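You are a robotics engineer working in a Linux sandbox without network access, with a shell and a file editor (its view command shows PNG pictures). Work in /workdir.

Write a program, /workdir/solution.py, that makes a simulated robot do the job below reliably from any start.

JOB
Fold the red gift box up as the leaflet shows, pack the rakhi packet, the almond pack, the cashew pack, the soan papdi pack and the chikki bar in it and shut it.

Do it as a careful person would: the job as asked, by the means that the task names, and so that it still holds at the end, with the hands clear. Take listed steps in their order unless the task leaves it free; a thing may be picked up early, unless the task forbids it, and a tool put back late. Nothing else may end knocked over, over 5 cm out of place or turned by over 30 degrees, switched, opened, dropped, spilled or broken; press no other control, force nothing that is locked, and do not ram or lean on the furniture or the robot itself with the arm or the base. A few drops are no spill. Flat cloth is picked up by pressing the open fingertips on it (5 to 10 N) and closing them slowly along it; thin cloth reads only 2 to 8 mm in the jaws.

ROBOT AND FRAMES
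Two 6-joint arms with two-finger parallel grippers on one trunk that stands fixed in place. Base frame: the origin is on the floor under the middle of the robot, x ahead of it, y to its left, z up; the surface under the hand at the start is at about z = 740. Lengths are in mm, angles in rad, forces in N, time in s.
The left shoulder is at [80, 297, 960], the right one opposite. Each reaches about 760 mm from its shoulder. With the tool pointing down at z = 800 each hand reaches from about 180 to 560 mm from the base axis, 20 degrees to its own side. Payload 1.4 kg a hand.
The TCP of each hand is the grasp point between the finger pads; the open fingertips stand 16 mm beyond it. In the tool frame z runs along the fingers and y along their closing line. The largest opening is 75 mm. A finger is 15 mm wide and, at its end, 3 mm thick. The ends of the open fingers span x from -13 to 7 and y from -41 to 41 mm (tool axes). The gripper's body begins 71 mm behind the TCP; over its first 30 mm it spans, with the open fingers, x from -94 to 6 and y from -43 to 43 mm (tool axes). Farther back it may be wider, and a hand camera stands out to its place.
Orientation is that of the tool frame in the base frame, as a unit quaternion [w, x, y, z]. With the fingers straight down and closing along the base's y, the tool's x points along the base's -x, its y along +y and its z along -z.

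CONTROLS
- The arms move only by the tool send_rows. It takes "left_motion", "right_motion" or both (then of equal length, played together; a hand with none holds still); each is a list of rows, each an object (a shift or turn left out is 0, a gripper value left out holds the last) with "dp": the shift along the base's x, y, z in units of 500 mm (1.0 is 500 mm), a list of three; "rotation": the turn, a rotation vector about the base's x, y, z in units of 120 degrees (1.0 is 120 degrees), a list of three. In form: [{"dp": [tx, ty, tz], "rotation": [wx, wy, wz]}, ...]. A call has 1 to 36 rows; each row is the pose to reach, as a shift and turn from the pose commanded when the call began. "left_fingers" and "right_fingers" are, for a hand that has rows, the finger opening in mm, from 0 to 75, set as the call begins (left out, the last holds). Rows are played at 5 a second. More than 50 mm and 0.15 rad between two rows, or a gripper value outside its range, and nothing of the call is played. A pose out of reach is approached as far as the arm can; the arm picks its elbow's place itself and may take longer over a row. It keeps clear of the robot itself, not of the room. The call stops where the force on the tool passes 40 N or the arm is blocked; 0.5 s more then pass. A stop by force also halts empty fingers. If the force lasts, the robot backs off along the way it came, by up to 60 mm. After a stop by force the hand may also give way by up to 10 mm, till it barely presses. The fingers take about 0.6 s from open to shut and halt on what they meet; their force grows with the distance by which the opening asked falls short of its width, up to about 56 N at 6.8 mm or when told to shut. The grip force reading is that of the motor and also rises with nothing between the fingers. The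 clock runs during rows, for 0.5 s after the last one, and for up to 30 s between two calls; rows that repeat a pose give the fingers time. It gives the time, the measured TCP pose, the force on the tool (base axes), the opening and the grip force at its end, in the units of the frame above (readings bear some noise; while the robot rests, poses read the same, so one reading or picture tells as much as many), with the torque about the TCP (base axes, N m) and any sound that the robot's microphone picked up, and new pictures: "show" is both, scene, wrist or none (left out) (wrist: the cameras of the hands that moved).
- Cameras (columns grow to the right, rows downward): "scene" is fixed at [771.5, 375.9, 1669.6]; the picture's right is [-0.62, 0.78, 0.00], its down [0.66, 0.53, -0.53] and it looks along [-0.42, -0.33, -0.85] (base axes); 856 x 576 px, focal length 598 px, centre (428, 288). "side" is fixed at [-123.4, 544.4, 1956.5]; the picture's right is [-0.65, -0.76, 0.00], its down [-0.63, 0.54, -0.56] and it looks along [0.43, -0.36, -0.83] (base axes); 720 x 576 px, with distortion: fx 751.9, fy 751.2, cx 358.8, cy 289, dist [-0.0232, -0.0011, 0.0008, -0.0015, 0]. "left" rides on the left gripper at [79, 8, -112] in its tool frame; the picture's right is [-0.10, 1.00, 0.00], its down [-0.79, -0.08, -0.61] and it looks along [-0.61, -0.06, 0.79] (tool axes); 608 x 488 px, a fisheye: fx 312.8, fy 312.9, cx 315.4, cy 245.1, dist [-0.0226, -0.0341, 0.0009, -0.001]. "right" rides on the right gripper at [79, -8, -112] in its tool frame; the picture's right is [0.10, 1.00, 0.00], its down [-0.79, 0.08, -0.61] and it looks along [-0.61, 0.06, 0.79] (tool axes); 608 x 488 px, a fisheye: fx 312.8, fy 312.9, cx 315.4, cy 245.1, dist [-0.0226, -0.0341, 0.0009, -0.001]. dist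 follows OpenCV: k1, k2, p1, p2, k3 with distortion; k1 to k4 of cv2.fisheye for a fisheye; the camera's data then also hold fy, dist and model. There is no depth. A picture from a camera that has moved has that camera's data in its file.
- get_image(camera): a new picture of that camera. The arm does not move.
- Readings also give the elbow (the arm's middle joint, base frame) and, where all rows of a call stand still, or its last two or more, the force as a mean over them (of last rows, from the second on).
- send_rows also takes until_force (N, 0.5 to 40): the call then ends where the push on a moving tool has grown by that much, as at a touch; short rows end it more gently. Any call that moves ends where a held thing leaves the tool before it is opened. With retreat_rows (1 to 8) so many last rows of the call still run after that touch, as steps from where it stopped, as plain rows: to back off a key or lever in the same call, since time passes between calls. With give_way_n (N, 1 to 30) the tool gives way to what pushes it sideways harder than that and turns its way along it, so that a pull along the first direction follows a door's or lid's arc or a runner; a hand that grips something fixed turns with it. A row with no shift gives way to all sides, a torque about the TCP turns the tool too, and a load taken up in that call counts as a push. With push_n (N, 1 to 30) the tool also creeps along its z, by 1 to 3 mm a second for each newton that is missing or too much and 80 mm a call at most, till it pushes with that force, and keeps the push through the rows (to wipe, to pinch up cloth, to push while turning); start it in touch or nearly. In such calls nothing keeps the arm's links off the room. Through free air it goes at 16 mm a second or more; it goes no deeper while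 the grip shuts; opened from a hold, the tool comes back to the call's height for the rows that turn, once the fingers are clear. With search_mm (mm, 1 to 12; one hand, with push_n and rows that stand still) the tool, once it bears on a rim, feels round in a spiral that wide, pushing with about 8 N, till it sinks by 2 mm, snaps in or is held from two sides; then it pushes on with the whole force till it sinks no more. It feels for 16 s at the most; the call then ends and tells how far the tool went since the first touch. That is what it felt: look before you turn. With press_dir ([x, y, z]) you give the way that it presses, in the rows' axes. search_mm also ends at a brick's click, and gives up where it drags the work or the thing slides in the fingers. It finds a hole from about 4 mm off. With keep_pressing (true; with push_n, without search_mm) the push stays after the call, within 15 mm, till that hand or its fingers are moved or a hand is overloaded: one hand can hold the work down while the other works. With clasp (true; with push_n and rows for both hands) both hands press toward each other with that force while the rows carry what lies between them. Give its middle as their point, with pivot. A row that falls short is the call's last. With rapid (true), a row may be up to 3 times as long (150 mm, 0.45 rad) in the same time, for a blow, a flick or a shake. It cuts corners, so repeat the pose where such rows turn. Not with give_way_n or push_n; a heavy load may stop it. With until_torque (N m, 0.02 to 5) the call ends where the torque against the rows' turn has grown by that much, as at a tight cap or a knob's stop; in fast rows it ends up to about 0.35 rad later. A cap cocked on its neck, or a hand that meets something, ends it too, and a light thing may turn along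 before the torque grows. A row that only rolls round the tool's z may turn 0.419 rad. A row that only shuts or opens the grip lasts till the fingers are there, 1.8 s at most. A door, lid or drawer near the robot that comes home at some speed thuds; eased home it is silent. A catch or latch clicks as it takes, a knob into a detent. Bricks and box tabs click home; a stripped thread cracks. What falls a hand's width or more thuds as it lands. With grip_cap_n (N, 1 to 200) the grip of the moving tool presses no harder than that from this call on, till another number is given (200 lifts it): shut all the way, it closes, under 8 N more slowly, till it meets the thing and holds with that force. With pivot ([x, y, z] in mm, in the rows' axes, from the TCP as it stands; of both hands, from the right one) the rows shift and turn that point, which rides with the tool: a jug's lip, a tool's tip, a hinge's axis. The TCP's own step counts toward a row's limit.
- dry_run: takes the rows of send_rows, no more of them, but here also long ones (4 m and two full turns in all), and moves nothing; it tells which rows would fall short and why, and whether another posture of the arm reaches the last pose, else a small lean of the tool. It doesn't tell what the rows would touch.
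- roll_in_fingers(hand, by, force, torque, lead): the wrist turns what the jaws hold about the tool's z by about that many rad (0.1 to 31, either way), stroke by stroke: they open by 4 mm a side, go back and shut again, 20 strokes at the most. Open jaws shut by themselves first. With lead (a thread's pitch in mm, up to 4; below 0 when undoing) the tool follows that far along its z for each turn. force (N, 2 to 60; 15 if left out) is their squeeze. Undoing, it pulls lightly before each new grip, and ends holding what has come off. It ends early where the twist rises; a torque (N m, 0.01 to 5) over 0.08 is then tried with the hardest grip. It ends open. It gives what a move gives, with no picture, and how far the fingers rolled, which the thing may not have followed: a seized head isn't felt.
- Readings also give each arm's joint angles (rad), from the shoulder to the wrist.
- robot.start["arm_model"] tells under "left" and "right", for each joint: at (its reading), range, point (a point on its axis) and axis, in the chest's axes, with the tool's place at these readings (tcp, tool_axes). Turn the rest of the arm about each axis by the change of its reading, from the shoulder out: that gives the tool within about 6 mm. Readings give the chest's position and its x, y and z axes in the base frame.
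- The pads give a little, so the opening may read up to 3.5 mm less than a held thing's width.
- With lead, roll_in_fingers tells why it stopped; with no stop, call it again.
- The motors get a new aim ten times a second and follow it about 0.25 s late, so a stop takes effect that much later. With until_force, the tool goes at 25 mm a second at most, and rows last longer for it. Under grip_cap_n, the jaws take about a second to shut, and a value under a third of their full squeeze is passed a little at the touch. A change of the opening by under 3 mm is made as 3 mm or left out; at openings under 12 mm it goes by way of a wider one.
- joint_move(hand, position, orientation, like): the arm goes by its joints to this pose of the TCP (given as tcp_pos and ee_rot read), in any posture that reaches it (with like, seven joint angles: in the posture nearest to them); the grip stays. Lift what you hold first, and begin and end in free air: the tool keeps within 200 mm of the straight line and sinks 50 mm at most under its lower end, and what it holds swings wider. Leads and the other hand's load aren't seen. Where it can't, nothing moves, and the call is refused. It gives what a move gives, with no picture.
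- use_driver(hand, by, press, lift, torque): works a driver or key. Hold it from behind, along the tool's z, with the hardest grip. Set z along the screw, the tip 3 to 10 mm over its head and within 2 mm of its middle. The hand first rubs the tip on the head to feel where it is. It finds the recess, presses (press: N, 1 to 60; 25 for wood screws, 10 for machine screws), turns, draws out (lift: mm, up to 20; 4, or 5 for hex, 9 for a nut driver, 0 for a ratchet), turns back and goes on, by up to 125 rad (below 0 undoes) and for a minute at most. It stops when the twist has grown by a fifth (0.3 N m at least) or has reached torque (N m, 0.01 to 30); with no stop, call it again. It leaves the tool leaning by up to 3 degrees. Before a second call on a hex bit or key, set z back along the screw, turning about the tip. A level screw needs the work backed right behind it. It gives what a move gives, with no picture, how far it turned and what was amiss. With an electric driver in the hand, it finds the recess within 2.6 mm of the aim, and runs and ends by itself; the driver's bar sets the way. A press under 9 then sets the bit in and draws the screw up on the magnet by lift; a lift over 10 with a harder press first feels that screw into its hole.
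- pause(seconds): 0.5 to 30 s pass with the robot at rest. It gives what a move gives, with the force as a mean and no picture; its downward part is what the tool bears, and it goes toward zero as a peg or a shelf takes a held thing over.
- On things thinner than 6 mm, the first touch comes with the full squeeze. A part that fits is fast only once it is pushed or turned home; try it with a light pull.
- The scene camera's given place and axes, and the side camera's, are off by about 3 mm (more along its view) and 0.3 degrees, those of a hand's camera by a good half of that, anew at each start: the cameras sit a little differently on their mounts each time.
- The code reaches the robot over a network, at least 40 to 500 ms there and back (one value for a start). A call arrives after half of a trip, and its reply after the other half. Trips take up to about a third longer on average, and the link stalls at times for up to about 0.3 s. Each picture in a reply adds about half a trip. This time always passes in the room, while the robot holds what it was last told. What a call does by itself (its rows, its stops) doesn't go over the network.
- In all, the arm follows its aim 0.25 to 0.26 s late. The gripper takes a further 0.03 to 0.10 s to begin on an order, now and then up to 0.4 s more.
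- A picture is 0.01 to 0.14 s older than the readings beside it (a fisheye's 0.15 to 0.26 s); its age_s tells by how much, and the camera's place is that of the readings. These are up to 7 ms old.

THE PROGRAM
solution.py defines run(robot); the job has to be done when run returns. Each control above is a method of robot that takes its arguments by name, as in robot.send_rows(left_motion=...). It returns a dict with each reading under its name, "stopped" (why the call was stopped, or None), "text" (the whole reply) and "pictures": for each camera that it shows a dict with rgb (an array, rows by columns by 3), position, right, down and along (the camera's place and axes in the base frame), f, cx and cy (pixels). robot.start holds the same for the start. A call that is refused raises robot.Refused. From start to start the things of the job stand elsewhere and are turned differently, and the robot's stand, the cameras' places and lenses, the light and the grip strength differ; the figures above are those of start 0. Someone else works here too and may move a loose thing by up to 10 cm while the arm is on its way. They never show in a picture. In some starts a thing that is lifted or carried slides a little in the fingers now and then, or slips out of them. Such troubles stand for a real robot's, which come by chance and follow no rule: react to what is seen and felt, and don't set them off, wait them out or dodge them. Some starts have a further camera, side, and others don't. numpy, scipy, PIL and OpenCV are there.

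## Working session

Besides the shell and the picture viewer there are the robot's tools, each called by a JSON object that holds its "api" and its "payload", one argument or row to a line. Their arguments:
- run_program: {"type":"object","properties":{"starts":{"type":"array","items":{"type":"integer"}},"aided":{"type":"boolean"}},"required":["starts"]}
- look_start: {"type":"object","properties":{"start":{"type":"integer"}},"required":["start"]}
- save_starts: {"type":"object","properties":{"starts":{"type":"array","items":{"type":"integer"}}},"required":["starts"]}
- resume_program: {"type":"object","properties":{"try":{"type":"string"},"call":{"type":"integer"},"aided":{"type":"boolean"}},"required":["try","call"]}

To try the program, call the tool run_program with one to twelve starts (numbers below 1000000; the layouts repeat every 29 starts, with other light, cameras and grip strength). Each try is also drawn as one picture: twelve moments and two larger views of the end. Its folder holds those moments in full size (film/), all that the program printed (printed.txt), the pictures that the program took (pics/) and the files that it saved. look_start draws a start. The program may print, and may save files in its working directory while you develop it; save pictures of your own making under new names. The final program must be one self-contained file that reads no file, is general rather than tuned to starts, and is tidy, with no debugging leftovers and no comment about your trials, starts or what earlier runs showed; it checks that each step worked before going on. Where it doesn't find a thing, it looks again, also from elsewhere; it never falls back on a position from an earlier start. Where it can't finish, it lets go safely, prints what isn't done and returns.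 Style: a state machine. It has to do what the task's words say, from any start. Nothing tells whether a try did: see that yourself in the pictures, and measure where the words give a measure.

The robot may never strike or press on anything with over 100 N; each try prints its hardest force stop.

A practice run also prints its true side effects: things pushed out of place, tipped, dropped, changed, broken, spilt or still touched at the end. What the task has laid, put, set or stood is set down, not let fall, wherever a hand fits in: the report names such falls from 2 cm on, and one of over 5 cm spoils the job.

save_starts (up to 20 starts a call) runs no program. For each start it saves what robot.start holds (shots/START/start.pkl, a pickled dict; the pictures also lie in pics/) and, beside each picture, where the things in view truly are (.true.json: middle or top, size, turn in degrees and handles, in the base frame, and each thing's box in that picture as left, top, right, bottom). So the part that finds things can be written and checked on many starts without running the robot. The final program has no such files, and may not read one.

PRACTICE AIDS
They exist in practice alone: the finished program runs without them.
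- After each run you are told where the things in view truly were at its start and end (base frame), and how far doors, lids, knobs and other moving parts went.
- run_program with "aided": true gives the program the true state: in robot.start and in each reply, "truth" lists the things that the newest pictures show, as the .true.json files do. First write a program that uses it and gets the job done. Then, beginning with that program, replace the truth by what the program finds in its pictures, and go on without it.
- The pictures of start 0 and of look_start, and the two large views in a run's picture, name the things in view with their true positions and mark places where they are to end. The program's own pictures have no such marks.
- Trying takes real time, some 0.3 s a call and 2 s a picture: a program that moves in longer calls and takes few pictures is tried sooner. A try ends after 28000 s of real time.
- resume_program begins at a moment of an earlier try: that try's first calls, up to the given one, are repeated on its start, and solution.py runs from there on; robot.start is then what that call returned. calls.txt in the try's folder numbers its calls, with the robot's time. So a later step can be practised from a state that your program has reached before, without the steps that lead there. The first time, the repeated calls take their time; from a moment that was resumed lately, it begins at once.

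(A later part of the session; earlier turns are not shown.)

```bash
cd /workdir && cat src/k_job.py src/x_dev.py
```

```text
from j_see import *  #DEV
# ---------------------------------------------------------------- the job


class State(Enum):
    SURVEY = auto()
    CLEAR = auto()
    CENTRE = auto()
    SIDES = auto()
    EARS = auto()
    FRONT = auto()
    LOCK = auto()
    FLAPS = auto()
    BACK = auto()
    PACK = auto()
    SHUT = auto()
    WITHDRAW = auto()
    RELOCATE = auto()
    RECOVER = auto()
    END = auto()


# The stages of the work in their order: what each achieves, and the creases that it may bend.
STAGES = {
    State.SIDES: ("folding the sides up", family("side+") + family("side-")),
    State.EARS: ("folding the ears in", family("side+") + family("side-")),
    State.FRONT: ("folding the front wall", family("front")),
    State.LOCK: ("locking the front wall", family("front")),
    State.FLAPS: ("folding the wings and the flap", ["wing+", "wing-", "flap"]),
    State.BACK: ("folding the back wall", LID),
    State.PACK: ("packing", []),
    State.SHUT: ("shutting the lid", ["back", "lid"]),
}
HOME_SHIFTS = list(product((0, -12, 12), (0, -25, 25, 55, 85), (0, -3, 3)))  # x, y (mm) and heading (degrees)


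class GiveUp(Exception):
    """A step has failed too often."""


class Job:
    """The state machine. Each pass through a stage does one step; CLEAR and CENTRE make room before every step."""

    def __init__(self, robot):
        self.rig = Rig(robot)
        self.tracker, self.finder = self.rig.tracker, Finder(self.rig)
        self.folder, self.packer = Folder(self.rig), Packer(self.rig, self.finder)
        self.stage, self.tries = State.SIDES, Counter()
        self.leeway, self.home_shift, self.awkward = 8, HOME_SHIFTS[0], None

    def run(self, state=State.SURVEY):
        while state is not State.END:
            try:
                state = passing(self, state)  #DEV
                state = getattr(self, state.name.lower())()
            except OutOfReach as trouble:
                log("OUT OF REACH", trouble)  #DEV
                self.awkward, state = trouble.step, State.RELOCATE
            except (Trouble, self.rig.robot.Refused) as trouble:
                log("TROUBLE", trouble)  #DEV
                print("Trouble:", trouble)
                state = State.RECOVER
            except GiveUp as reason:
                log("GIVE UP", reason)  #DEV
                print("Giving up:", reason)
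                state = State.WITHDRAW

    def attempt(self, what, limit):
        self.tries[what] += 1
        if self.tries[what] > limit:
            raise GiveUp(f"could not {what}")

    def advance(self):
        self.stage = State(self.stage.value + 1)
        return self.stage if self.stage is State.WITHDRAW else State.CLEAR

    def angle(self, name):
        return deg(self.tracker.angles[name])

    def far_first(self, names):
        return sorted(names, key=lambda name: -place(self.tracker.box, PANELS[name].middle)[0])

    def inspect(self, *creases):
        """Checks the result of a step in the hand's last picture and those of the fixed cameras."""
        views = self.rig.views[-1:] + self.rig.snap()
        if not self.finder.check_folds(views, creases):
            raise Trouble("the carton does not look as expected")
        self.finder.check_packs(views)
        return State.CLEAR

    def home(self):
        """Where both hands reach all of the blank, its near edges well on the table or well over the table's edge."""
        edge, way = self.rig.table_edge, np.sign(-self.tracker.box[1, 1])
        x = max(edge + 170, 388) if edge < 255 else max(min(edge + 112, 408), edge + 65)
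        dx, dy, turn = self.home_shift
        return level_poses(np.array([x + dx, way * (26 + dy), TABLE, np.pi * (way > 0) + way * rad(1.5 + turn)]))

    def off_home(self):
        distance, turn = apart(self.tracker.box, self.home())
        return max(distance, 190 * turn)

    def keep_out(self, spare=0):
        """Boxes that cover the carton's way home, and the room that the fingers need round it there."""
        way = blend(self.home(), self.tracker.box, np.linspace(0, 1, 7), np.zeros(3))
        if self.off_home() < self.leeway:
            way = way[-1:]
        return [(T, half + (14 if i else 24) + spare) for i, box in enumerate(way)
                for T, half in panel_boxes(panel_frames(box, self.tracker.angles), NAMES)]

    def unpacked(self):
        return [name for name in SIZES if name not in self.rig.packs or self.rig.packs[name].seat is None]

    def look_everywhere(self):
        self.tries["look"] += 1
        return self.finder.look_around(LOOKOUTS[self.tries["look"] % 2 == 0])

    def survey(self):
        self.attempt("find the box", 3)
        views = self.rig.views[-4:] + self.look_everywhere()
        self.finder.find_carton(views)
        if agreement(views) < 0.66 or sum(view.found for view in views) < 200:
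            return State.SURVEY
        self.rig.tracking = True
        self.finder.find_leaflet(views)
        self.finder.learn_white(views)
        self.finder.find_table(views)
        self.finder.find_packs(views, list(SIZES))
        return State.CLEAR

    def clear(self):
        """Finds the packs that have gone missing, and moves those aside that lie in the way."""
        missing = [name for name in SIZES if name not in self.rig.packs and self.tries["find " + name] < 4]
        if missing:
            self.tries.update("find " + name for name in missing)
            self.finder.find_packs(self.look_everywhere(), missing)
            return State.CLEAR
        keep_out = self.keep_out()
        packs = [pack for pack in self.rig.packs.values() if pack.seat is None and pack.gap(pack.pose, keep_out) < 0.01]
        if not packs:
            return State.CENTRE
        pack = min(packs, key=lambda pack: (self.tries[f"move the {pack.name} aside"], -abs(pack.pose[1, 3])))
        self.attempt(f"move the {pack.name} aside", 8)
        self.packer.put_aside(pack, self.keep_out(10))
        return State.CLEAR

    def centre(self):
        """Slides the carton to where the hands can work on it."""
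        if self.off_home() < self.leeway:
            self.leeway = 28
            return self.stage
        self.attempt("slide the carton within reach", 16)
        self.leeway = 8 + self.tries["slide the carton within reach"] / 2
        distance, turn = apart(self.tracker.box, self.home())
        walled = min(self.angle("side+"), self.angle("side-")) > 55
        for part in np.array([1, 0.6, 0.3]) / max(distance / 110, turn / rad(24), 1):
            target = blend(self.tracker.box, self.home(), np.array([part]), np.zeros(3))[0]
            try:
                (self.folder.drag if walled else self.folder.slide)(target)
                return self.inspect()
            except OutOfReach:
                continue
        raise Trouble("the hands cannot get at the carton to slide it")

    def relocate(self):
        """Chooses a new home for the carton, where the hands can do the step that was out of their reach."""
        self.attempt("find a place to " + self.awkward.title, 5)
        before, scores = self.tracker.snapshot(), {}
        for self.home_shift in HOME_SHIFTS:
            self.tracker.restore(before)
            home = self.home()
            self.tracker.x[POSE] = *home[:2, 3], heading_of(home)
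            pair = self.folder.choose(self.awkward)
            scores[self.home_shift] = pair[0].score if pair else -9
            scores[self.home_shift] -= norm(np.divide(self.home_shift, (60, 90, 15))) + self.tries[self.awkward.title, self.home_shift]
        self.tracker.restore(before)
        self.leeway, self.home_shift = 8, max(scores, key=scores.get)
        self.tries[self.awkward.title, self.home_shift] += 1
        log("relocate", self.home_shift, round(scores[self.home_shift], 2))  #DEV
        return State.CLEAR

    def lifted(self, name, hinge):
        return self.folder.edge(name, hinge)[2] > 4.5 or self.folder.overhangs(name)

    def bend(self, name, hinge, last):
        """Pries a panel's edge off the table or, if it is clear of it, carries it round the hinge to that angle."""
        if self.lifted(name, hinge):
            self.attempt(f"fold the {hinge}", 5)
            self.folder.fold(name, hinge, rad(last))
            return self.inspect(*family(hinge))
        self.attempt(f"pry up the {name}", 6)
        self.folder.pry(name)
        self.rig.verify()
        return State.CLEAR

    def sides(self):
        if not self.lifted("inner", "front"):  # the hand has no room for this once the sides stand
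            return self.bend("inner", "front", 80)
        for name in self.far_first(["side+", "side-"]):
            if self.angle(name) < 70:
                return self.bend(name, name, 163)
        return self.advance()

    def ears(self):
        sides = self.far_first(["side+", "side-"])
        for side in sides:
            for name in family(side)[1:]:
                if self.angle(name) < 70:
                    self.attempt(f"fold the ear {name}", 4)
                    self.folder.fold_ear(name)
                    return self.inspect(name)
        for side in sides:
            if abs(self.angle(side) - 90) > 2.5 + 3 * self.tries[f"straighten the {side}"]:
                self.attempt(f"straighten the {side}", 4)
                self.folder.straighten(side, rad(91))
                self.rig.verify()
                return State.CLEAR
        return self.advance()

    def tucked(self):
        return min(self.angle("front"), (self.angle("top") + self.angle("inner")) / 2) > 72

    def front(self):
        if self.tucked():
            return self.advance()
        if self.angle("front") < 20:
            return self.bend("inner", "front", 80)
        self.attempt("tuck in the front", 4)
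        self.folder.tuck()
        return self.inspect("front", "top", "inner")

    def lock(self):
        if not self.tucked():
            self.stage, self.rig.clicks = State.FRONT, 0
            return State.CLEAR
        if self.rig.clicks >= 2:
            return self.advance()
        self.attempt("click the tabs home", 4)
        self.folder.click()
        return self.inspect("front", "top", "inner")

    def flaps(self):
        for name in self.far_first(["wing+", "wing-"]):
            if self.angle(name) < 80:
                return self.bend(name, name, 171)
        if self.angle("flap") < 72:  # creased any further, the flap would not bear on the front wall and hold the lid
            return self.bend("flap", "flap", 142 + 3 * self.tries["fold the flap"])
        return self.advance()

    def back(self):
        if self.angle("back") + self.angle("lid") > 8:
            self.folder.require(shut_step(self.tracker.angles))  # the carton is slid while it is still empty
            return self.advance()
        self.attempt("fold the back wall up", 4)
        self.folder.lift_lid()
        return self.inspect("back")

    def pack(self):
        for name in self.unpacked():
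            if name in self.rig.packs and self.tries["pack " + name] < 8:
                self.tries["pack " + name] += 1
                pack = self.rig.packs[name]
                pair = self.packer.choose_carry(pack, "box", self.packer.berths(pack))
                if pair:
                    self.packer.carry(pack, *pair)
                else:
                    self.packer.put_aside(pack, self.keep_out(10))
                return State.CLEAR
        return self.advance()

    def shut(self):
        if self.angle("back") + self.angle("lid") > 174:
            return self.advance()
        self.attempt("shut the lid", 4)
        self.folder.shut()
        for arm in self.rig.arms:
            arm.park()
        self.rig.snap("left")
        return self.inspect("back", "lid", "back", "lid")

    def recover(self):
        """Frees the hands, and finds the carton, its folds and the packs anew."""
        self.attempt("recover", 14)
        for arm in self.rig.arms:
            arm.release()
        if not self.rig.tracking:
            return State.SURVEY
        self.tracker.loosen(3, rad(2))
        views = self.look_everywhere()
        if agreement(views) < 0.75:
            self.finder.find_carton(views)
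        if not self.finder.check_folds(views, STAGES[self.stage][1] * 2):
            return State.RECOVER
        self.finder.find_packs(views, self.unpacked())
        return State.CLEAR

    def withdraw(self):
        for arm in self.rig.arms:
            try:
                arm.release()
                arm.park()
            except (Trouble, self.rig.robot.Refused) as trouble:
                print("Trouble:", trouble)
        undone = [what for stage, (what, _) in STAGES.items() if stage.value >= self.stage.value and what != "packing"]
        undone += ["packing the " + name for name in self.unpacked()]
        print("Not done: " + ", ".join(undone) if undone else "The box is folded, packed and shut.")
        return State.END


#FIN def run(robot):
#FIN     Job(robot).run()
import pickle,time,os,io
np.set_printoptions(precision=1,suppress=True,linewidth=220,legacy='1.25')
RIG=None; N=[0]
TN={'front':'front wall','top':'wall top','inner':'inner wall','back':'back wall','lid':'lid','flap':'lid flap'}
for s_,w_ in(('+','right'),('-','left')): TN.update({'side'+s_:w_+' side','fore'+s_:w_+' front ear','aft'+s_:w_+' back ear','wing'+s_:w_+' lid wing'})
def log(*a):
    with open('out.txt','a') as f: print(N[0],*a,file=f)
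def truth(r): return {x['name'].replace('red gift box ',''):x for x in (r['truth']['things'] if isinstance(r['truth'],dict) else r['truth'])} if 'truth' in r else {}
def tang(r): t=truth(r); return {k:t[v]['now'] for k,v in TN.items() if v in t and 'now' in t[v]}
def astr(A): return ' '.join(f'{k}={v:.0f}' for k,v in A.items() if abs(v)>1.5)
def tpose(t): return frame(t['centre'],about(Z,rad(t['yaw'])))
def perr(p):
    t=truth(RIG.reply).get(p.name); m=90 if p.size[0]==p.size[1] else 180
    return t and f"err {p.pose[:3,3]-t['centre']} {(deg(heading_of(p.pose))-t['yaw']+m/2)%m-m/2:.0f} tilt {t['tilt']}"
def record(rig,order,r):
    N[0]+=1
    d={k:v for k,v in rig.reply.items() if k not in('pictures','arm_model')}
    d['pictures']={c:{**p,'rgb':cv2.imencode('.jpg',p['rgb'],[cv2.IMWRITE_JPEG_QUALITY,97,cv2.IMWRITE_JPEG_SAMPLING_FACTOR,cv2.IMWRITE_JPEG_SAMPLING_FACTOR_444])[1]} for c,p in (r.get('pictures') or {}).items()}
    d['n']=N[0]; d['tag']=''; d['kw']={k:v for k,v in order.items() if 'motion' not in k}
    if d['pictures']: d['state']=rig.tracker.snapshot(); d['packs']={k:(p.pose,p.size) for k,p in rig.packs.items()}; d['furniture']=dict(rig.furniture)
    with open('log.pkl','ab') as f: pickle.dump(d,f)
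    for l in r.get('text','').split('\n'):
        if any(w in l.lower() for w in('click','thud','sound','crack','left the','slid')): log('HEARD',l[:150])
def seen(rig,view):
    A=tang(rig.reply); t=rig.tracker; b=truth(rig.reply).get('red gift box')
    if hasattr(view,'logged') or not rig.tracking: return
    view.logged=1
    bad=' '.join(f'{k}={deg(t.angles[k]):.0f}/{v:.0f}' for k,v in A.items() if abs(deg(t.angles[k])-v)>3.5)
    log('see',view.name,f'{view.found}/{view.expected}','LOW' if agreement([view])<.68 else '',b and (t.x[:2]-b['centre'][:2]),b and round(deg(wrap(t.x[2]-rad(b['yaw']))),1),bad)
def held(packer,arm,pack):
    pose,sh=packer.finder.fit_pack(pack,RIG.views[-1:]); t=truth(RIG.reply).get(pack.name); R=arm.pose[:3,:3].T
    log('  held fit',R@(pose[:3,3]-pack.pose[:3,3]),round(sh,2),'true',t and R@(t['centre']-pack.pose[:3,3]),t and t['tilt'])
def placed(packer,pack,plan): log('PLACED',pack.name,pack.pose[:3,3],'off',pack.pose[:3,3]-plan.at(plan.spot)[:3,3],'seat',pack.seat is not None and pack.seat[:3,3],perr(pack))
def note(tag,name,a,b=None):
    r=RIG.reply
    if isinstance(a,Plan):
        f=lambda p:f"{p.arm.hand} score {p.score:.2f} at {local(RIG.tracker.box,p.at(p.poses[1])[:3,3]).round()} z {p.at(p.poses[1])[:3,2].round(2).tolist()} x {p.at(p.poses[1])[:3,0].round(1).tolist()}"
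        log(f"t={r['time_s']:.0f}",tag.upper(),name,f(a),'' if b is None else f'| {f(b)} gap {b.gap:.0f}')
    else:
        H=RIG.origin(name) if b is not None else RIG.tracker.box; b=TIP if b is None else b
        bx=truth(r).get('red gift box',{})
        log(' ',tag,local(H,place(a.pose,b)),'aim',local(H,place(a.goal,b)),'w',a.opening,'g',a.squeeze,'F',(H[:3,:3].T@a.force).round(),'tr %.0f %.2f'%apart(a.sent,read_pose(a.hand,r)),astr({k:v for k,v in tang(r).items() if name in NAMES and k in family(name)+lineage(name) or name=='front' and k[:4] in('side','fore')}),bx.get('centre',''),bx.get('yaw',''),perr(RIG.packs[name]) if name in RIG.packs else '')
class Pk(pickle.Pickler):
    def persistent_id(s,o):
        if o is RIG.robot: return 'robot'
        if o is RIG.views: return 'views'
        if isinstance(o,State): return 'S'+o.name
        if isinstance(o,type) and globals().get(o.__name__) is o and o.__module__==__name__: return 'C'+o.__name__
class Up(pickle.Unpickler):
    def persistent_load(s,i): return s.robot if i=='robot' else [] if i=='views' else State[i[1:]] if i[0]=='S' else globals()[i[1:]]
def passing(job,state):
    if state is State.CLEAR or state is State.RECOVER:
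        RIG.reply={k:v for k,v in RIG.reply.items() if k!='pictures'}
        if not os.path.exists(f'ck_{N[0]}.pkl'):
            with open(f'ck_{N[0]}.pkl','wb') as f: Pk(f).dump((job,state))
            t=job.tracker; log('CK',job.stage.name,t.x[:2].round(),round(deg(wrap(t.x[2]))),astr({k:deg(v) for k,v in t.angles.items()}))
    if state is State.RECOVER and job.tries['recover']>=STOP_RECOVER: return State.WITHDRAW
    if state.name==UNTIL: return State.WITHDRAW
    if UNTIL=='ONE' and job.tries['tuck in the front']>=1: return State.WITHDRAW
    return state
def run(robot):
    global RIG
    FROM=FROMS.get(os.getcwd().split('start')[-1])
    if FROM:
        with open(f'/workdir/runs/{FROM[0]}/ck_{FROM[1]}.pkl','rb') as f: u=Up(f); u.robot=robot; job,state=u.load()
        N[0]=int(FROM[1]); RIG=job.rig; STOP_RECOVER_=job.tries['recover']=0
    else:
        job=Job(robot); RIG=job.rig; state=State.SURVEY; N[0]=-1; record(RIG,{},robot.start)
    job.run(state)
    log('END',job.stage.name,'t',RIG.reply['time_s'],dict(job.tries))
```

```bash
cd /workdir/src && cat j_see.py f_plan.py
```

```text
from i_pack import *  #DEV
# ---------------------------------------------------------------- finding things

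# Two sets of places to look from: x, y outward, z and the tilt ahead.
LOOKOUTS = (((380, 110, 980, 12), (420, 330, 1010, 28), (320, 300, 950, -10)),
            ((340, 130, 950, -5), (430, 160, 1010, 30), (390, 330, 980, 10)))
# The hue of each pack (degrees, against the table's colour): middle, spread; least and most saturation.
HUES = {"rakhi packet": (80, 12, 0.3, 2), "soan papdi pack": (140, 35, 0.1, 2), "chikki bar": (48, 16, 0.45, 2),
        "almond pack": (22, 20, 0.12, 0.55)}
# The leaflet's board, and spots (along, up) on its red pictures and on the white between them.
BOARD, BOARD_LEAN = np.array([420.0, 297]), rad(28)
PICTURES = [(a, 222) for a in range(-162, 163, 81)] + [(a, 134) for a in range(-81, 163, 81)]
PICTURES += [(a + b, 45 + c) for a in (-101, 101) for b, c in ((-18, 0), (18, 0), (0, 18), (0, -18))]
BLANKS = [(a, b) for a in range(-162, 163, 81) for b in (183, 275)] + [(a, 45) for a in (-180, -40, 20, 185)]
BLANKS += [(-162, 134), (-140, 90), (140, 95)]


def ground(xs, ys, step, z=TABLE):
    """A level grid of points."""
    return np.stack(np.meshgrid(np.arange(*xs, step), np.arange(*ys, step), [z], indexing="ij"), -1)[:, :, 0]


def lattice(*spans):
    """All combinations of offsets, each from minus its span to plus its span in so many steps."""
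    return np.array(list(product(*(np.linspace(-span, span, count) if count > 1 else [0] for span, count in spans))))


def ramp(value, low, high):
    return np.clip((value - low) / (high - low), 0, 1)


def stencil(polygons, heading, step):
    """A square mask of the polygons, turned about its middle."""
    radius = int(max(norm(polygon).max() for polygon in polygons) / step) + 1
    mask = np.zeros((2 * radius + 1,) * 2, "u1")
    for polygon in polygons:
        corners = (polygon @ about(Z, heading)[:2, :2].T)[:, ::-1] / step + radius
        cv2.fillPoly(mask, [np.round(corners * 16).astype("i4")], 1, shift=4)
    return mask.astype("f4")


def best_matches(evidence, grid, headings, kernel):
    """For each heading the place (x, y, z, heading) where its kernel answers most, and that answer."""
    places, answers = [], []
    for heading in headings:
        answer = cv2.filter2D(evidence.astype("f4"), -1, kernel(heading), borderType=cv2.BORDER_CONSTANT)
        places.append([*grid.reshape(-1, 3)[answer.argmax()], heading])
        answers.append(answer.max())
    return np.array(places), np.array(answers)


def card_evidence(colour):
    """Plus one for red card, minus one for anything else that is not black."""
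    return np.where(redness(colour) > 0.3, 1.0, -1.0 * (colour.max(-1) > 55))


def pack_evidence(name, tones):
    """How much each cell of a map of tones looks like the pack's top."""
    if name in HUES:
        hue, spread, least, most = HUES[name]
        off, saturation = abs(deg(np.arctan2(tones[..., 1], tones[..., 0])) - hue), norm(tones[..., :2])
        return ramp(off, spread + 5, spread - 5) * ramp(saturation, least / 2, least) * ramp(saturation, most + 0.2, most)
    soft = cv2.GaussianBlur(tones, (0, 0), 2)
    print_contrast = cv2.GaussianBlur(abs(tones - soft)[..., 2], (0, 0), 1.5)
    return ramp(print_contrast, 0.025, 0.08) * ramp(norm(soft[..., :2]), 0.25, 0.15) * ramp(soft[..., 2], -0.7, -0.35)


class Finder:
    """Finds the carton, its folds, the packs and the furniture in pictures."""

    def __init__(self, rig):
        self.rig, self.tracker, self.white = rig, rig.tracker, {}

    def look_around(self, lookouts):
        views = []
        for arm, (x, y, z, tilt) in product(self.rig.arms, lookouts):
            arm.travel(frame([x, y * SIDE[arm.hand], z], DOWN @ about(Y, -rad(tilt))), 75, rest=1, look=True)
            views.append(self.rig.views[-1])
        return views + self.rig.snap()

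    def refit(self, views):
        for view in sorted(views, key=lambda view: view.name in HANDS):
            self.rig.see(view)
        return agreement(views)

    def find_carton(self, views):
        """Looks for the carton, folded as it is thought to be, all over the table."""
        grid, before = ground((100, 900), (-700, 700), 6), self.tracker.snapshot()
        evidence = sum(card_evidence(view.colours(grid)) * ~self.rig.hidden(view, grid) for view in views)
        frames = panel_frames(np.eye(4), self.tracker.angles)
        outlines = [place(T, PANELS[name].rim)[:, :2] for name, T in frames.items()]
        headings = rad(np.arange(0, 360, 4))
        places, answers = best_matches(evidence, grid, headings, lambda heading: stencil(outlines, heading, 6))
        fits = [(sum(view.found for view in views), before)] if self.rig.tracking else []
        for _ in range(2):  # the blank's two ends look much alike
            x, y, _, heading = places[answers.argmax()]
            answers[abs(wrap(headings - heading)) < 0.8] = -np.inf
            self.tracker.restore(before)
            self.tracker.assume([0, 1, 2], [x, y, heading], [12, 12, 0.06])
            self.refit(views)
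            fits.append((sum(view.found for view in views), self.tracker.snapshot()))
        log("find_carton", [f[0] for f in fits])  #DEV
        self.tracker.restore(max(fits, key=lambda fit: fit[0])[1])
        self.refit(views)

    def silhouette(self, view):
        """A function that tells how many square mm of red a set of panel frames explains in the view."""
        height, width = view.rgb.shape[:2]
        pixels = ground((1.5, width), (1.5, height), 3)[..., :2].swapaxes(0, 1)
        rays = view.rays(pixels)
        points = view.eye + rays * ((view.eye[2] - TABLE) / np.maximum(-rays[..., 2:], 0.15))
        evidence = card_evidence(view.sample(pixels)) * ~self.rig.hidden(view, points)
        evidence *= (3 * np.minimum(norm(points - view.eye), norm(self.tracker.box[:3, 3] - view.eye) + 200) / view.focal[0]) ** 2

        def explained(frames):
            mask = np.zeros(evidence.shape, "u1")
            for name, T in frames.items():
                corners = view.project(place(T, PANELS[name].rim)) / 3 - 0.5
                cv2.fillPoly(mask, [np.round(corners * 16).astype("i4")], 1, shift=4)
            return evidence[mask > 0].sum()

        return explained

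    def scan_folds(self, views, names):
        """Tries all angles of these creases against the views' silhouettes; returns those that are not as thought."""
        views, angles, changed = [self.silhouette(view) for view in views], self.tracker.angles, {}
        for name in names:
            low = -60 if name[:-1] in ("fore", "aft") else 0
            trials = np.append(angles[name], rad(np.arange(low, 121, 5)))
            gains = np.array([sum(explained(self.tracker.frames(**{**changed, name: angle})) for explained in views)
                              for angle in trials])
            area = sum(4 * PANELS[member].half[:2].prod() for member in family(name))
            gains = (gains - gains[0]) / area - 0.03 * abs(trials - trials[0])
            log("  scan", name, round(deg(trials[0])), "->", round(deg(trials[gains.argmax()])), round(gains.max(), 3))  #DEV
            if gains.max() > 0.12 and abs(trials[gains.argmax()] - trials[0]) > rad(8):
                changed[name] = trials[gains.argmax()]
        return changed

    def check_folds(self, views, names):
        """Corrects those of the creases that stand otherwise than thought; tells whether the views then agree."""
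        changed = self.scan_folds(views, names)
        if changed:
            self.tracker.loosen(2)
            for name, angle in changed.items():
                self.tracker.assume_fold(name, angle, rad(6))
            self.refit(views)
        return agreement(views) > 0.66

    def tones(self, view, points):
        """Colours against the table's, as logarithms: red over green, green over blue, and brightness."""
        c = np.log((view.colours(points) + 8) / (self.white[view.name] + 8))
        return np.stack([c[..., 0] - c[..., 1], c[..., 1] - c[..., 2], c.mean(-1)], -1)

    def learn_white(self, views):
        grid, samples = ground((360, 620), (-380, 600), 12), {}
        for view in views:
            colours = view.colours(grid)[~self.rig.hidden(view, grid)]
            samples.setdefault(view.name, []).extend([*colours[redness(colours) < 0.2], (130, 130, 120)])
        self.white = {name: np.median(rows, 0).astype("f4") for name, rows in samples.items()}

    def table_border(self, views, grid):
        """The row of the grid at which the table's colour ends all along, and how clearly it does."""
        profile = np.zeros(len(grid) - 2)
        for view in views:
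            tones = self.tones(view, grid) * (3, 3, 1)
            tones[self.rig.hidden(view, grid) | (tones[..., 0] > 0.5)] = np.nan
            steps = np.ma.masked_invalid(tones[2:] - tones[:-2])
            step = norm(np.ma.median(steps, 1).filled(0)) * ramp(steps[..., 0].count(1), 8, 30)
            profile += ramp(step, 0.06, 0.4)
        return grid[profile.argmax() + 1, 0], profile.max() - np.median(profile)

    def find_table(self, views):
        """Finds the table's near edge, and the wall at its right end."""
        edge, clearness = self.table_border(views, ground((120, 420), (-400, 600), 4))
        log("table", edge[0], round(clearness, 2))  #DEV
        self.rig.table_edge = edge[0] if clearness > 1.5 else SHELF[0][0, 3] + SHELF[1][0]  # else it is under the shelf
        foot, clearness = self.table_border(views, ground((self.rig.table_edge, 720), (-760, -380), 4).swapaxes(0, 1))
        log("wall", foot[1], round(clearness, 2))  #DEV
        if clearness > 0.6:
            self.rig.furniture["wall"] = frame([500, foot[1] - 192, 1000]), np.array([700, 200, 700])

    def find_leaflet(self, views):
        spots = np.array([(up * np.sin(BOARD_LEAN), a, up * np.cos(BOARD_LEAN)) for a, up in PICTURES + BLANKS])
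        weights = np.r_[np.ones(len(PICTURES)), -np.ones(len(BLANKS))] / len(PICTURES)
        best = np.array([780, 0, TABLE, 0])
        for offsets in (lattice((260, 27), (500, 46), (0, 1), (0.8, 11)), lattice((20, 9), (20, 9), (0, 1), (0.16, 9))):
            points = place(level_poses(best + offsets)[:, None], spots)
            answers = sum((ramp(redness(view.colours(points)), 0.08, 0.2) * view.shows(view.project(points))) @ weights
                          for view in views)
            answers *= box_gap((best + offsets)[:, None, :3], 0, panel_boxes(self.tracker.frames(), NAMES)) > 20
            best = best + offsets[answers.argmax()]
        log("leaflet", best[:2], deg(best[3]), round(answers.max(), 2))  #DEV
        if answers.max() > 0.9:
            middle = frame(np.zeros(3), about(Y, BOARD_LEAN), (-20, 0, -BOARD[1] / 2))
            self.rig.furniture["leaflet"] = level_poses(best) @ middle, np.array([26, *(BOARD / 2 + 6)])

    def fit_pack(self, pack, views, turn=0.2):
        """Fits the pack's edges to the views near where it is thought to be; returns its pose and their sharpness."""
        spots, normals, frames = *pack.edges(), self.tracker.frames()
        best = np.append(pack.pose[:3, 3], heading_of(pack.pose))
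        points, sights = place(pack.pose, spots), []
        for view in views:
            shown = ~self.rig.hidden(view, points, [pack.name])
            shown &= (spots[:, 2] > 0) | ((normals @ local(pack.pose, view.eye)) > norm(pack.size))
            shown &= card_depth(frames, view.eye, unit(points - view.eye)) > norm(points - view.eye) - 12
            if shown[spots[:, 2] > 0].mean() > 0.55:
                sights.append((view, shown, norm(best[:3] - view.eye) / view.focal[0]))
        if not sights:
            return pack.pose, 0.0
        for reach, count, heights, turn in ((16, 9, 1, turn), (4, 7, 5, 0.08), (1.5, 5, 5, 0.025)):
            places = best + lattice((reach, count), (reach, count), (reach, heights), (turn, max(int(turn / 0.08), 5)))
            poses, total, weight = level_poses(places)[:, None], 0, 0
            for view, shown, pixel in sights:
                across = normals[shown] * max(reach / 5, 0.8 * pixel)
                inside, outside = (np.log(view.colours(place(poses, spots[shown] + s * across)) + 8) for s in (-1, 1))
                contrast = norm(inside - outside)
                total, weight = total + (contrast / (contrast + 0.25)).sum(1) / pixel, weight + shown.sum() / pixel
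            sharpness = total / weight - 0.001 * (places[:, 2] - pack.pose[2, 3]) ** 2
            best = places[sharpness.argmax()]
        return level_poses(best), sharpness.max()

    def find_packs(self, views, names):
        """Looks for these packs all over the table; those that are not found are no longer known."""
        known = {name: self.rig.packs.pop(name, None) or Pack(name, None) for name in names}
        grid = ground((self.rig.table_edge - 30, 900), (-650, 750), 3, TABLE + 19)
        sights = [(self.tones(view, grid), ~self.rig.hidden(view, grid)) for view in views]
        for name in sorted(names, key=lambda name: [*HUES, name].index(name)):
            evidence = sum(pack_evidence(name, tones) * shown for tones, shown in sights)
            evidence /= np.maximum(sum(shown for _, shown in sights), min(len(views), 2))
            evidence *= box_gap(grid[..., None, :], 0, self.rig.solids(NAMES)) > 6
            corners = np.array([(-1, -1), (1, -1), (1, 1), (-1, 1)]) * SIZES[name][:2] / 2

            def kernel(heading):
                outer = stencil([corners + 12 * np.sign(corners)], heading, 3)
                inner = cv2.erode(outer, cv2.getStructuringElement(cv2.MORPH_ELLIPSE, (9, 9)), borderValue=0)
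                return inner / inner.sum() - 0.6 * (outer - inner) / (outer - inner).sum()

            places, answers = best_matches(evidence, grid, rad(np.arange(0, 180, 12)), kernel)
            pack = known[name]
            pack.seat, pack.pose = None, level_poses(places[answers.argmax()] - (0, 0, pack.size[2] / 2, 0))
            pack.pose, sharpness = self.fit_pack(pack, views, np.pi / 2)
            pack.dev = answers.max(), sharpness  #DEV
            log("find_pack", name, pack.pose[:3, 3], round(answers.max(), 2), round(sharpness, 2))  #DEV
            if answers.max() > 0.2 and sharpness > 0.36:
                self.rig.packs[name] = pack

    def confirm(self, pack, views):
        """Finds the pack where it is thought to be, or else anywhere; tells whether it was found."""
        for least, more in ((0.5, list), (0.44, self.rig.snap)):
            views = views + more()
            pose, sharpness = self.fit_pack(pack, views)
            log("  confirm", pack.name, pose[:3, 3] - pack.pose[:3, 3], round(sharpness, 2))  #DEV
            if sharpness > least:
                pack.pose = pose
                return True
        self.find_packs(views, [pack.name])
        return pack.name in self.rig.packs

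    def check_packs(self, views):
        """Looks again for the loose packs whose places the views show empty."""
        loose = [pack for pack in self.rig.packs.values() if pack.seat is None]
        gone = [pack.name for pack in loose if 0 < self.fit_pack(pack, views)[1] < 0.33]
        if gone:
            log("gone", gone)  #DEV
            self.find_packs(views, gone)


from e_arms import *  #DEV
# ---------------------------------------------------------------- planning a step


class Way:
    """Key poses of a hand, the first clear of the work; the tool point that works, a cost and further details."""

    def __init__(self, poses, tip, cost=0.0, **details):
        self.poses, self.tip, self.cost = np.array(poses), tip, cost
        self.__dict__.update(details)


class Step:
    """The ways to do a step, in the frame that is named as its origin.

    touches: what the hand may come near; helper: the other hand's step; force: the push down at the second key pose;
    support: how far from the table's edge the work must stay; swept: boxes that moving card passes through.
    """

    def __init__(self, title, origin, ways, opening, touches=(), helper=None, force=0, support=-np.inf, swept=()):
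        self.title, self.origin, self.ways, self.opening, self.touches = title, origin, ways, opening, touches
        self.helper, self.force, self.support, self.swept = helper, force, support, swept
        self.poses, self.tips, self.costs = (np.array([getattr(w, k) for w in ways]) for k in ("poses", "tip", "cost"))


class Plan:
    """A way, given to an arm."""

    def __init__(self, arm, step, way, score, told):
        self.arm, self.step, self.opening, self.score, self.told = arm, step, step.opening, score, told
        self.__dict__.update(way.__dict__)

    def at(self, poses):
        return self.arm.rig.origin(self.step.origin) @ np.array(poses)

    def hover(self):
        return self.at(self.poses[0])


def lowest_corner(R, across=0.0):
    """The point of a fingertip that is lowest when the tool has these axes."""
    return np.array([0.5 - 5.5 * np.clip(R[2, 0] / 0.15, -1, 1), across, 16])


def upright_axes(headings, tilts):
    return [about(Z, a) @ DOWN @ about(Y, b) for a in rad(headings) for b in rad(tilts)]


def hold_step(spots, force, swept=(), path=np.eye(4)[None]):
    """Pressing the card down at one of the spots (x, y, cost), while the carton goes along a path of poses."""
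    ways = []
    for R, (x, y, cost) in product(upright_axes(np.arange(0, 360, 20), [-30, -15, 12, 28]), spots):
        tip = lowest_corner(R)
        hover, down = frame([(x, y, CARD + 55), (x, y, CARD)], R, tip)
        ways.append(Way([hover, *(path @ down), *(path[1:][-1:] @ hover)], tip, cost))
    return Step("hold the card down", "box", ways, 50, force=force, support=35, swept=swept)


class Planner:
    """Finds which hand can do a step, and how, and brings the hands there."""

    def __init__(self, rig):
        self.rig, self.tracker, self.arms = rig, rig.tracker, rig.arms

    def rank(self, step, arm):
        """The arm's plans that are within its reach and touch nothing else, the best first."""
        origin = self.rig.origin(step.origin)
        poses = origin @ step.poses
        q, margin = self.tracker.joints(arm.hand, poses)
        offset, strain = load_offset(arm.hand, q[:, 1], -Z * step.force, step.tips)
        margin = np.minimum(margin.min(1), np.minimum(q[:, 1] + offset - LOW, HIGH - q[:, 1] - offset).min(1))
        inland = place(poses[:, 1:], step.tips[:, None])[..., 0].min(1) - self.rig.table_edge
        i = np.flatnonzero((margin > 0.02) & (strain < 1.2) & (inland > step.support))
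        boxes = self.rig.solids(step.touches) + [(origin @ T, half) for T, half in step.swept]
        room = arm.room(poses[i], step.opening, boxes, tips=not set(step.touches) & set(NAMES)).min(1)
        told = chain(arm.hand, q[i, 1] + offset[i])[0]  # the robot keeps its command clear of itself
        body = arm.room(told, step.opening, [SHELF], table=0)
        score = 4 * np.minimum(margin[i], 0.25) + np.minimum(room, 14) / 14 - step.costs[i] - strain[i]
        score -= 0.08 * norm(q[i, 0] - arm.aim) + np.maximum(14 - body, 0) / 4
        return [Plan(arm, step, step.ways[i[k]], score[k], told[k]) for k in np.argsort(-score) if room[k] > 2]

    def choose(self, step):
        """The best plan for the step and the helping hand's plan that goes with it; or None."""
        pairs = []
        for arm in self.arms:
            plans = self.rank(step, arm)[:12]
            if not step.helper:
                pairs += [(plan.score, plan, None) for plan in plans[:1]]
                continue
            helps = self.rank(step.helper, arm.other) if plans else []
            scores = np.array([help.score for help in helps])
            poses = np.array([[*help.at(help.poses), help.told] for help in helps])
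            found = 0
            for plan in plans if helps else ():
                gap = arm.other.gap_to(poses, step.helper.opening, arm.balls(plan.at(plan.poses), step.opening)).min(1)
                score = plan.score + scores + np.minimum(gap, 40) / 12 - 99 * (gap < 10)
                if gap.max() >= 10:
                    pairs.append((score.max(), plan, helps[score.argmax()]))
                    helps[score.argmax()].gap = gap[score.argmax()]  #DEV
                    found += 1
                if found == 3:
                    break
        return max(pairs, key=lambda pair: pair[0])[1:] if pairs else None

    def require(self, step):
        pair = self.choose(step)
        if pair is None:
            raise OutOfReach(step)
        return pair

    def take_up(self, step):
        """Brings the hands over their work, and one that holds the card down onto it; returns their plans."""
        pair = plan, helper = self.require(step)
        arm, other = plan.arm, plan.arm.other
        note(step.title, "", plan, helper)  #DEV
        arm.regain()
        other.regain()
        if not helper:
            if arm.gap_to(plan.at(plan.poses), plan.opening, other.balls()).min() < 30:
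                other.park()
            arm.travel(plan.hover(), plan.opening, rest=1, look=True)
            self.rig.verify()
            return pair
        first, second = helper, plan
        if other.gap_to(helper.hover(), 75, arm.balls()) < arm.gap_to(plan.hover(), 75, other.balls()):
            first, second = plan, helper
        first.arm.travel(first.hover(), first.opening)
        nodes = second.arm.route(second.hover(), 75)
        if nodes is None:
            first.arm.park()
            second.arm.travel(second.hover(), second.opening)
            second, nodes = first, first.arm.route(first.hover(), 75)
        if nodes is None:
            raise Trouble("the arms are in each other's way")
        second.arm.follow(nodes, rest=1, fingers=second.opening, look=True)
        self.rig.verify()
        if helper.step.force:
            self.press(helper)
        return pair

    def press(self, plan):
        down, force = plan.at(plan.poses[1]), plan.step.force
        if not plan.arm.glide([shifted(down, Z * 12), down, down], [NO_FORCE, NO_FORCE, -Z * force], plan.tip, 15, rest=0):
            raise Trouble("the pressing hand was stopped")
        log("  press", plan.arm.hand, force, plan.arm.force)  #DEV
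        if plan.arm.force[2] < force * 0.6 - 7:
            raise Trouble("the pressing hand does not bear on the card")

    def let_go(self, plan, **how):
        arm = plan.arm
        arm.glide([arm.goal, shifted(arm.goal, Z * 10), shifted(arm.goal, Z * 60)], tip=plan.tip, **{"rest": 0, **how})


class OutOfReach(Trouble):
    def __init__(self, step):
        super().__init__("the hands cannot get there to " + step.title)
        self.step = step
```

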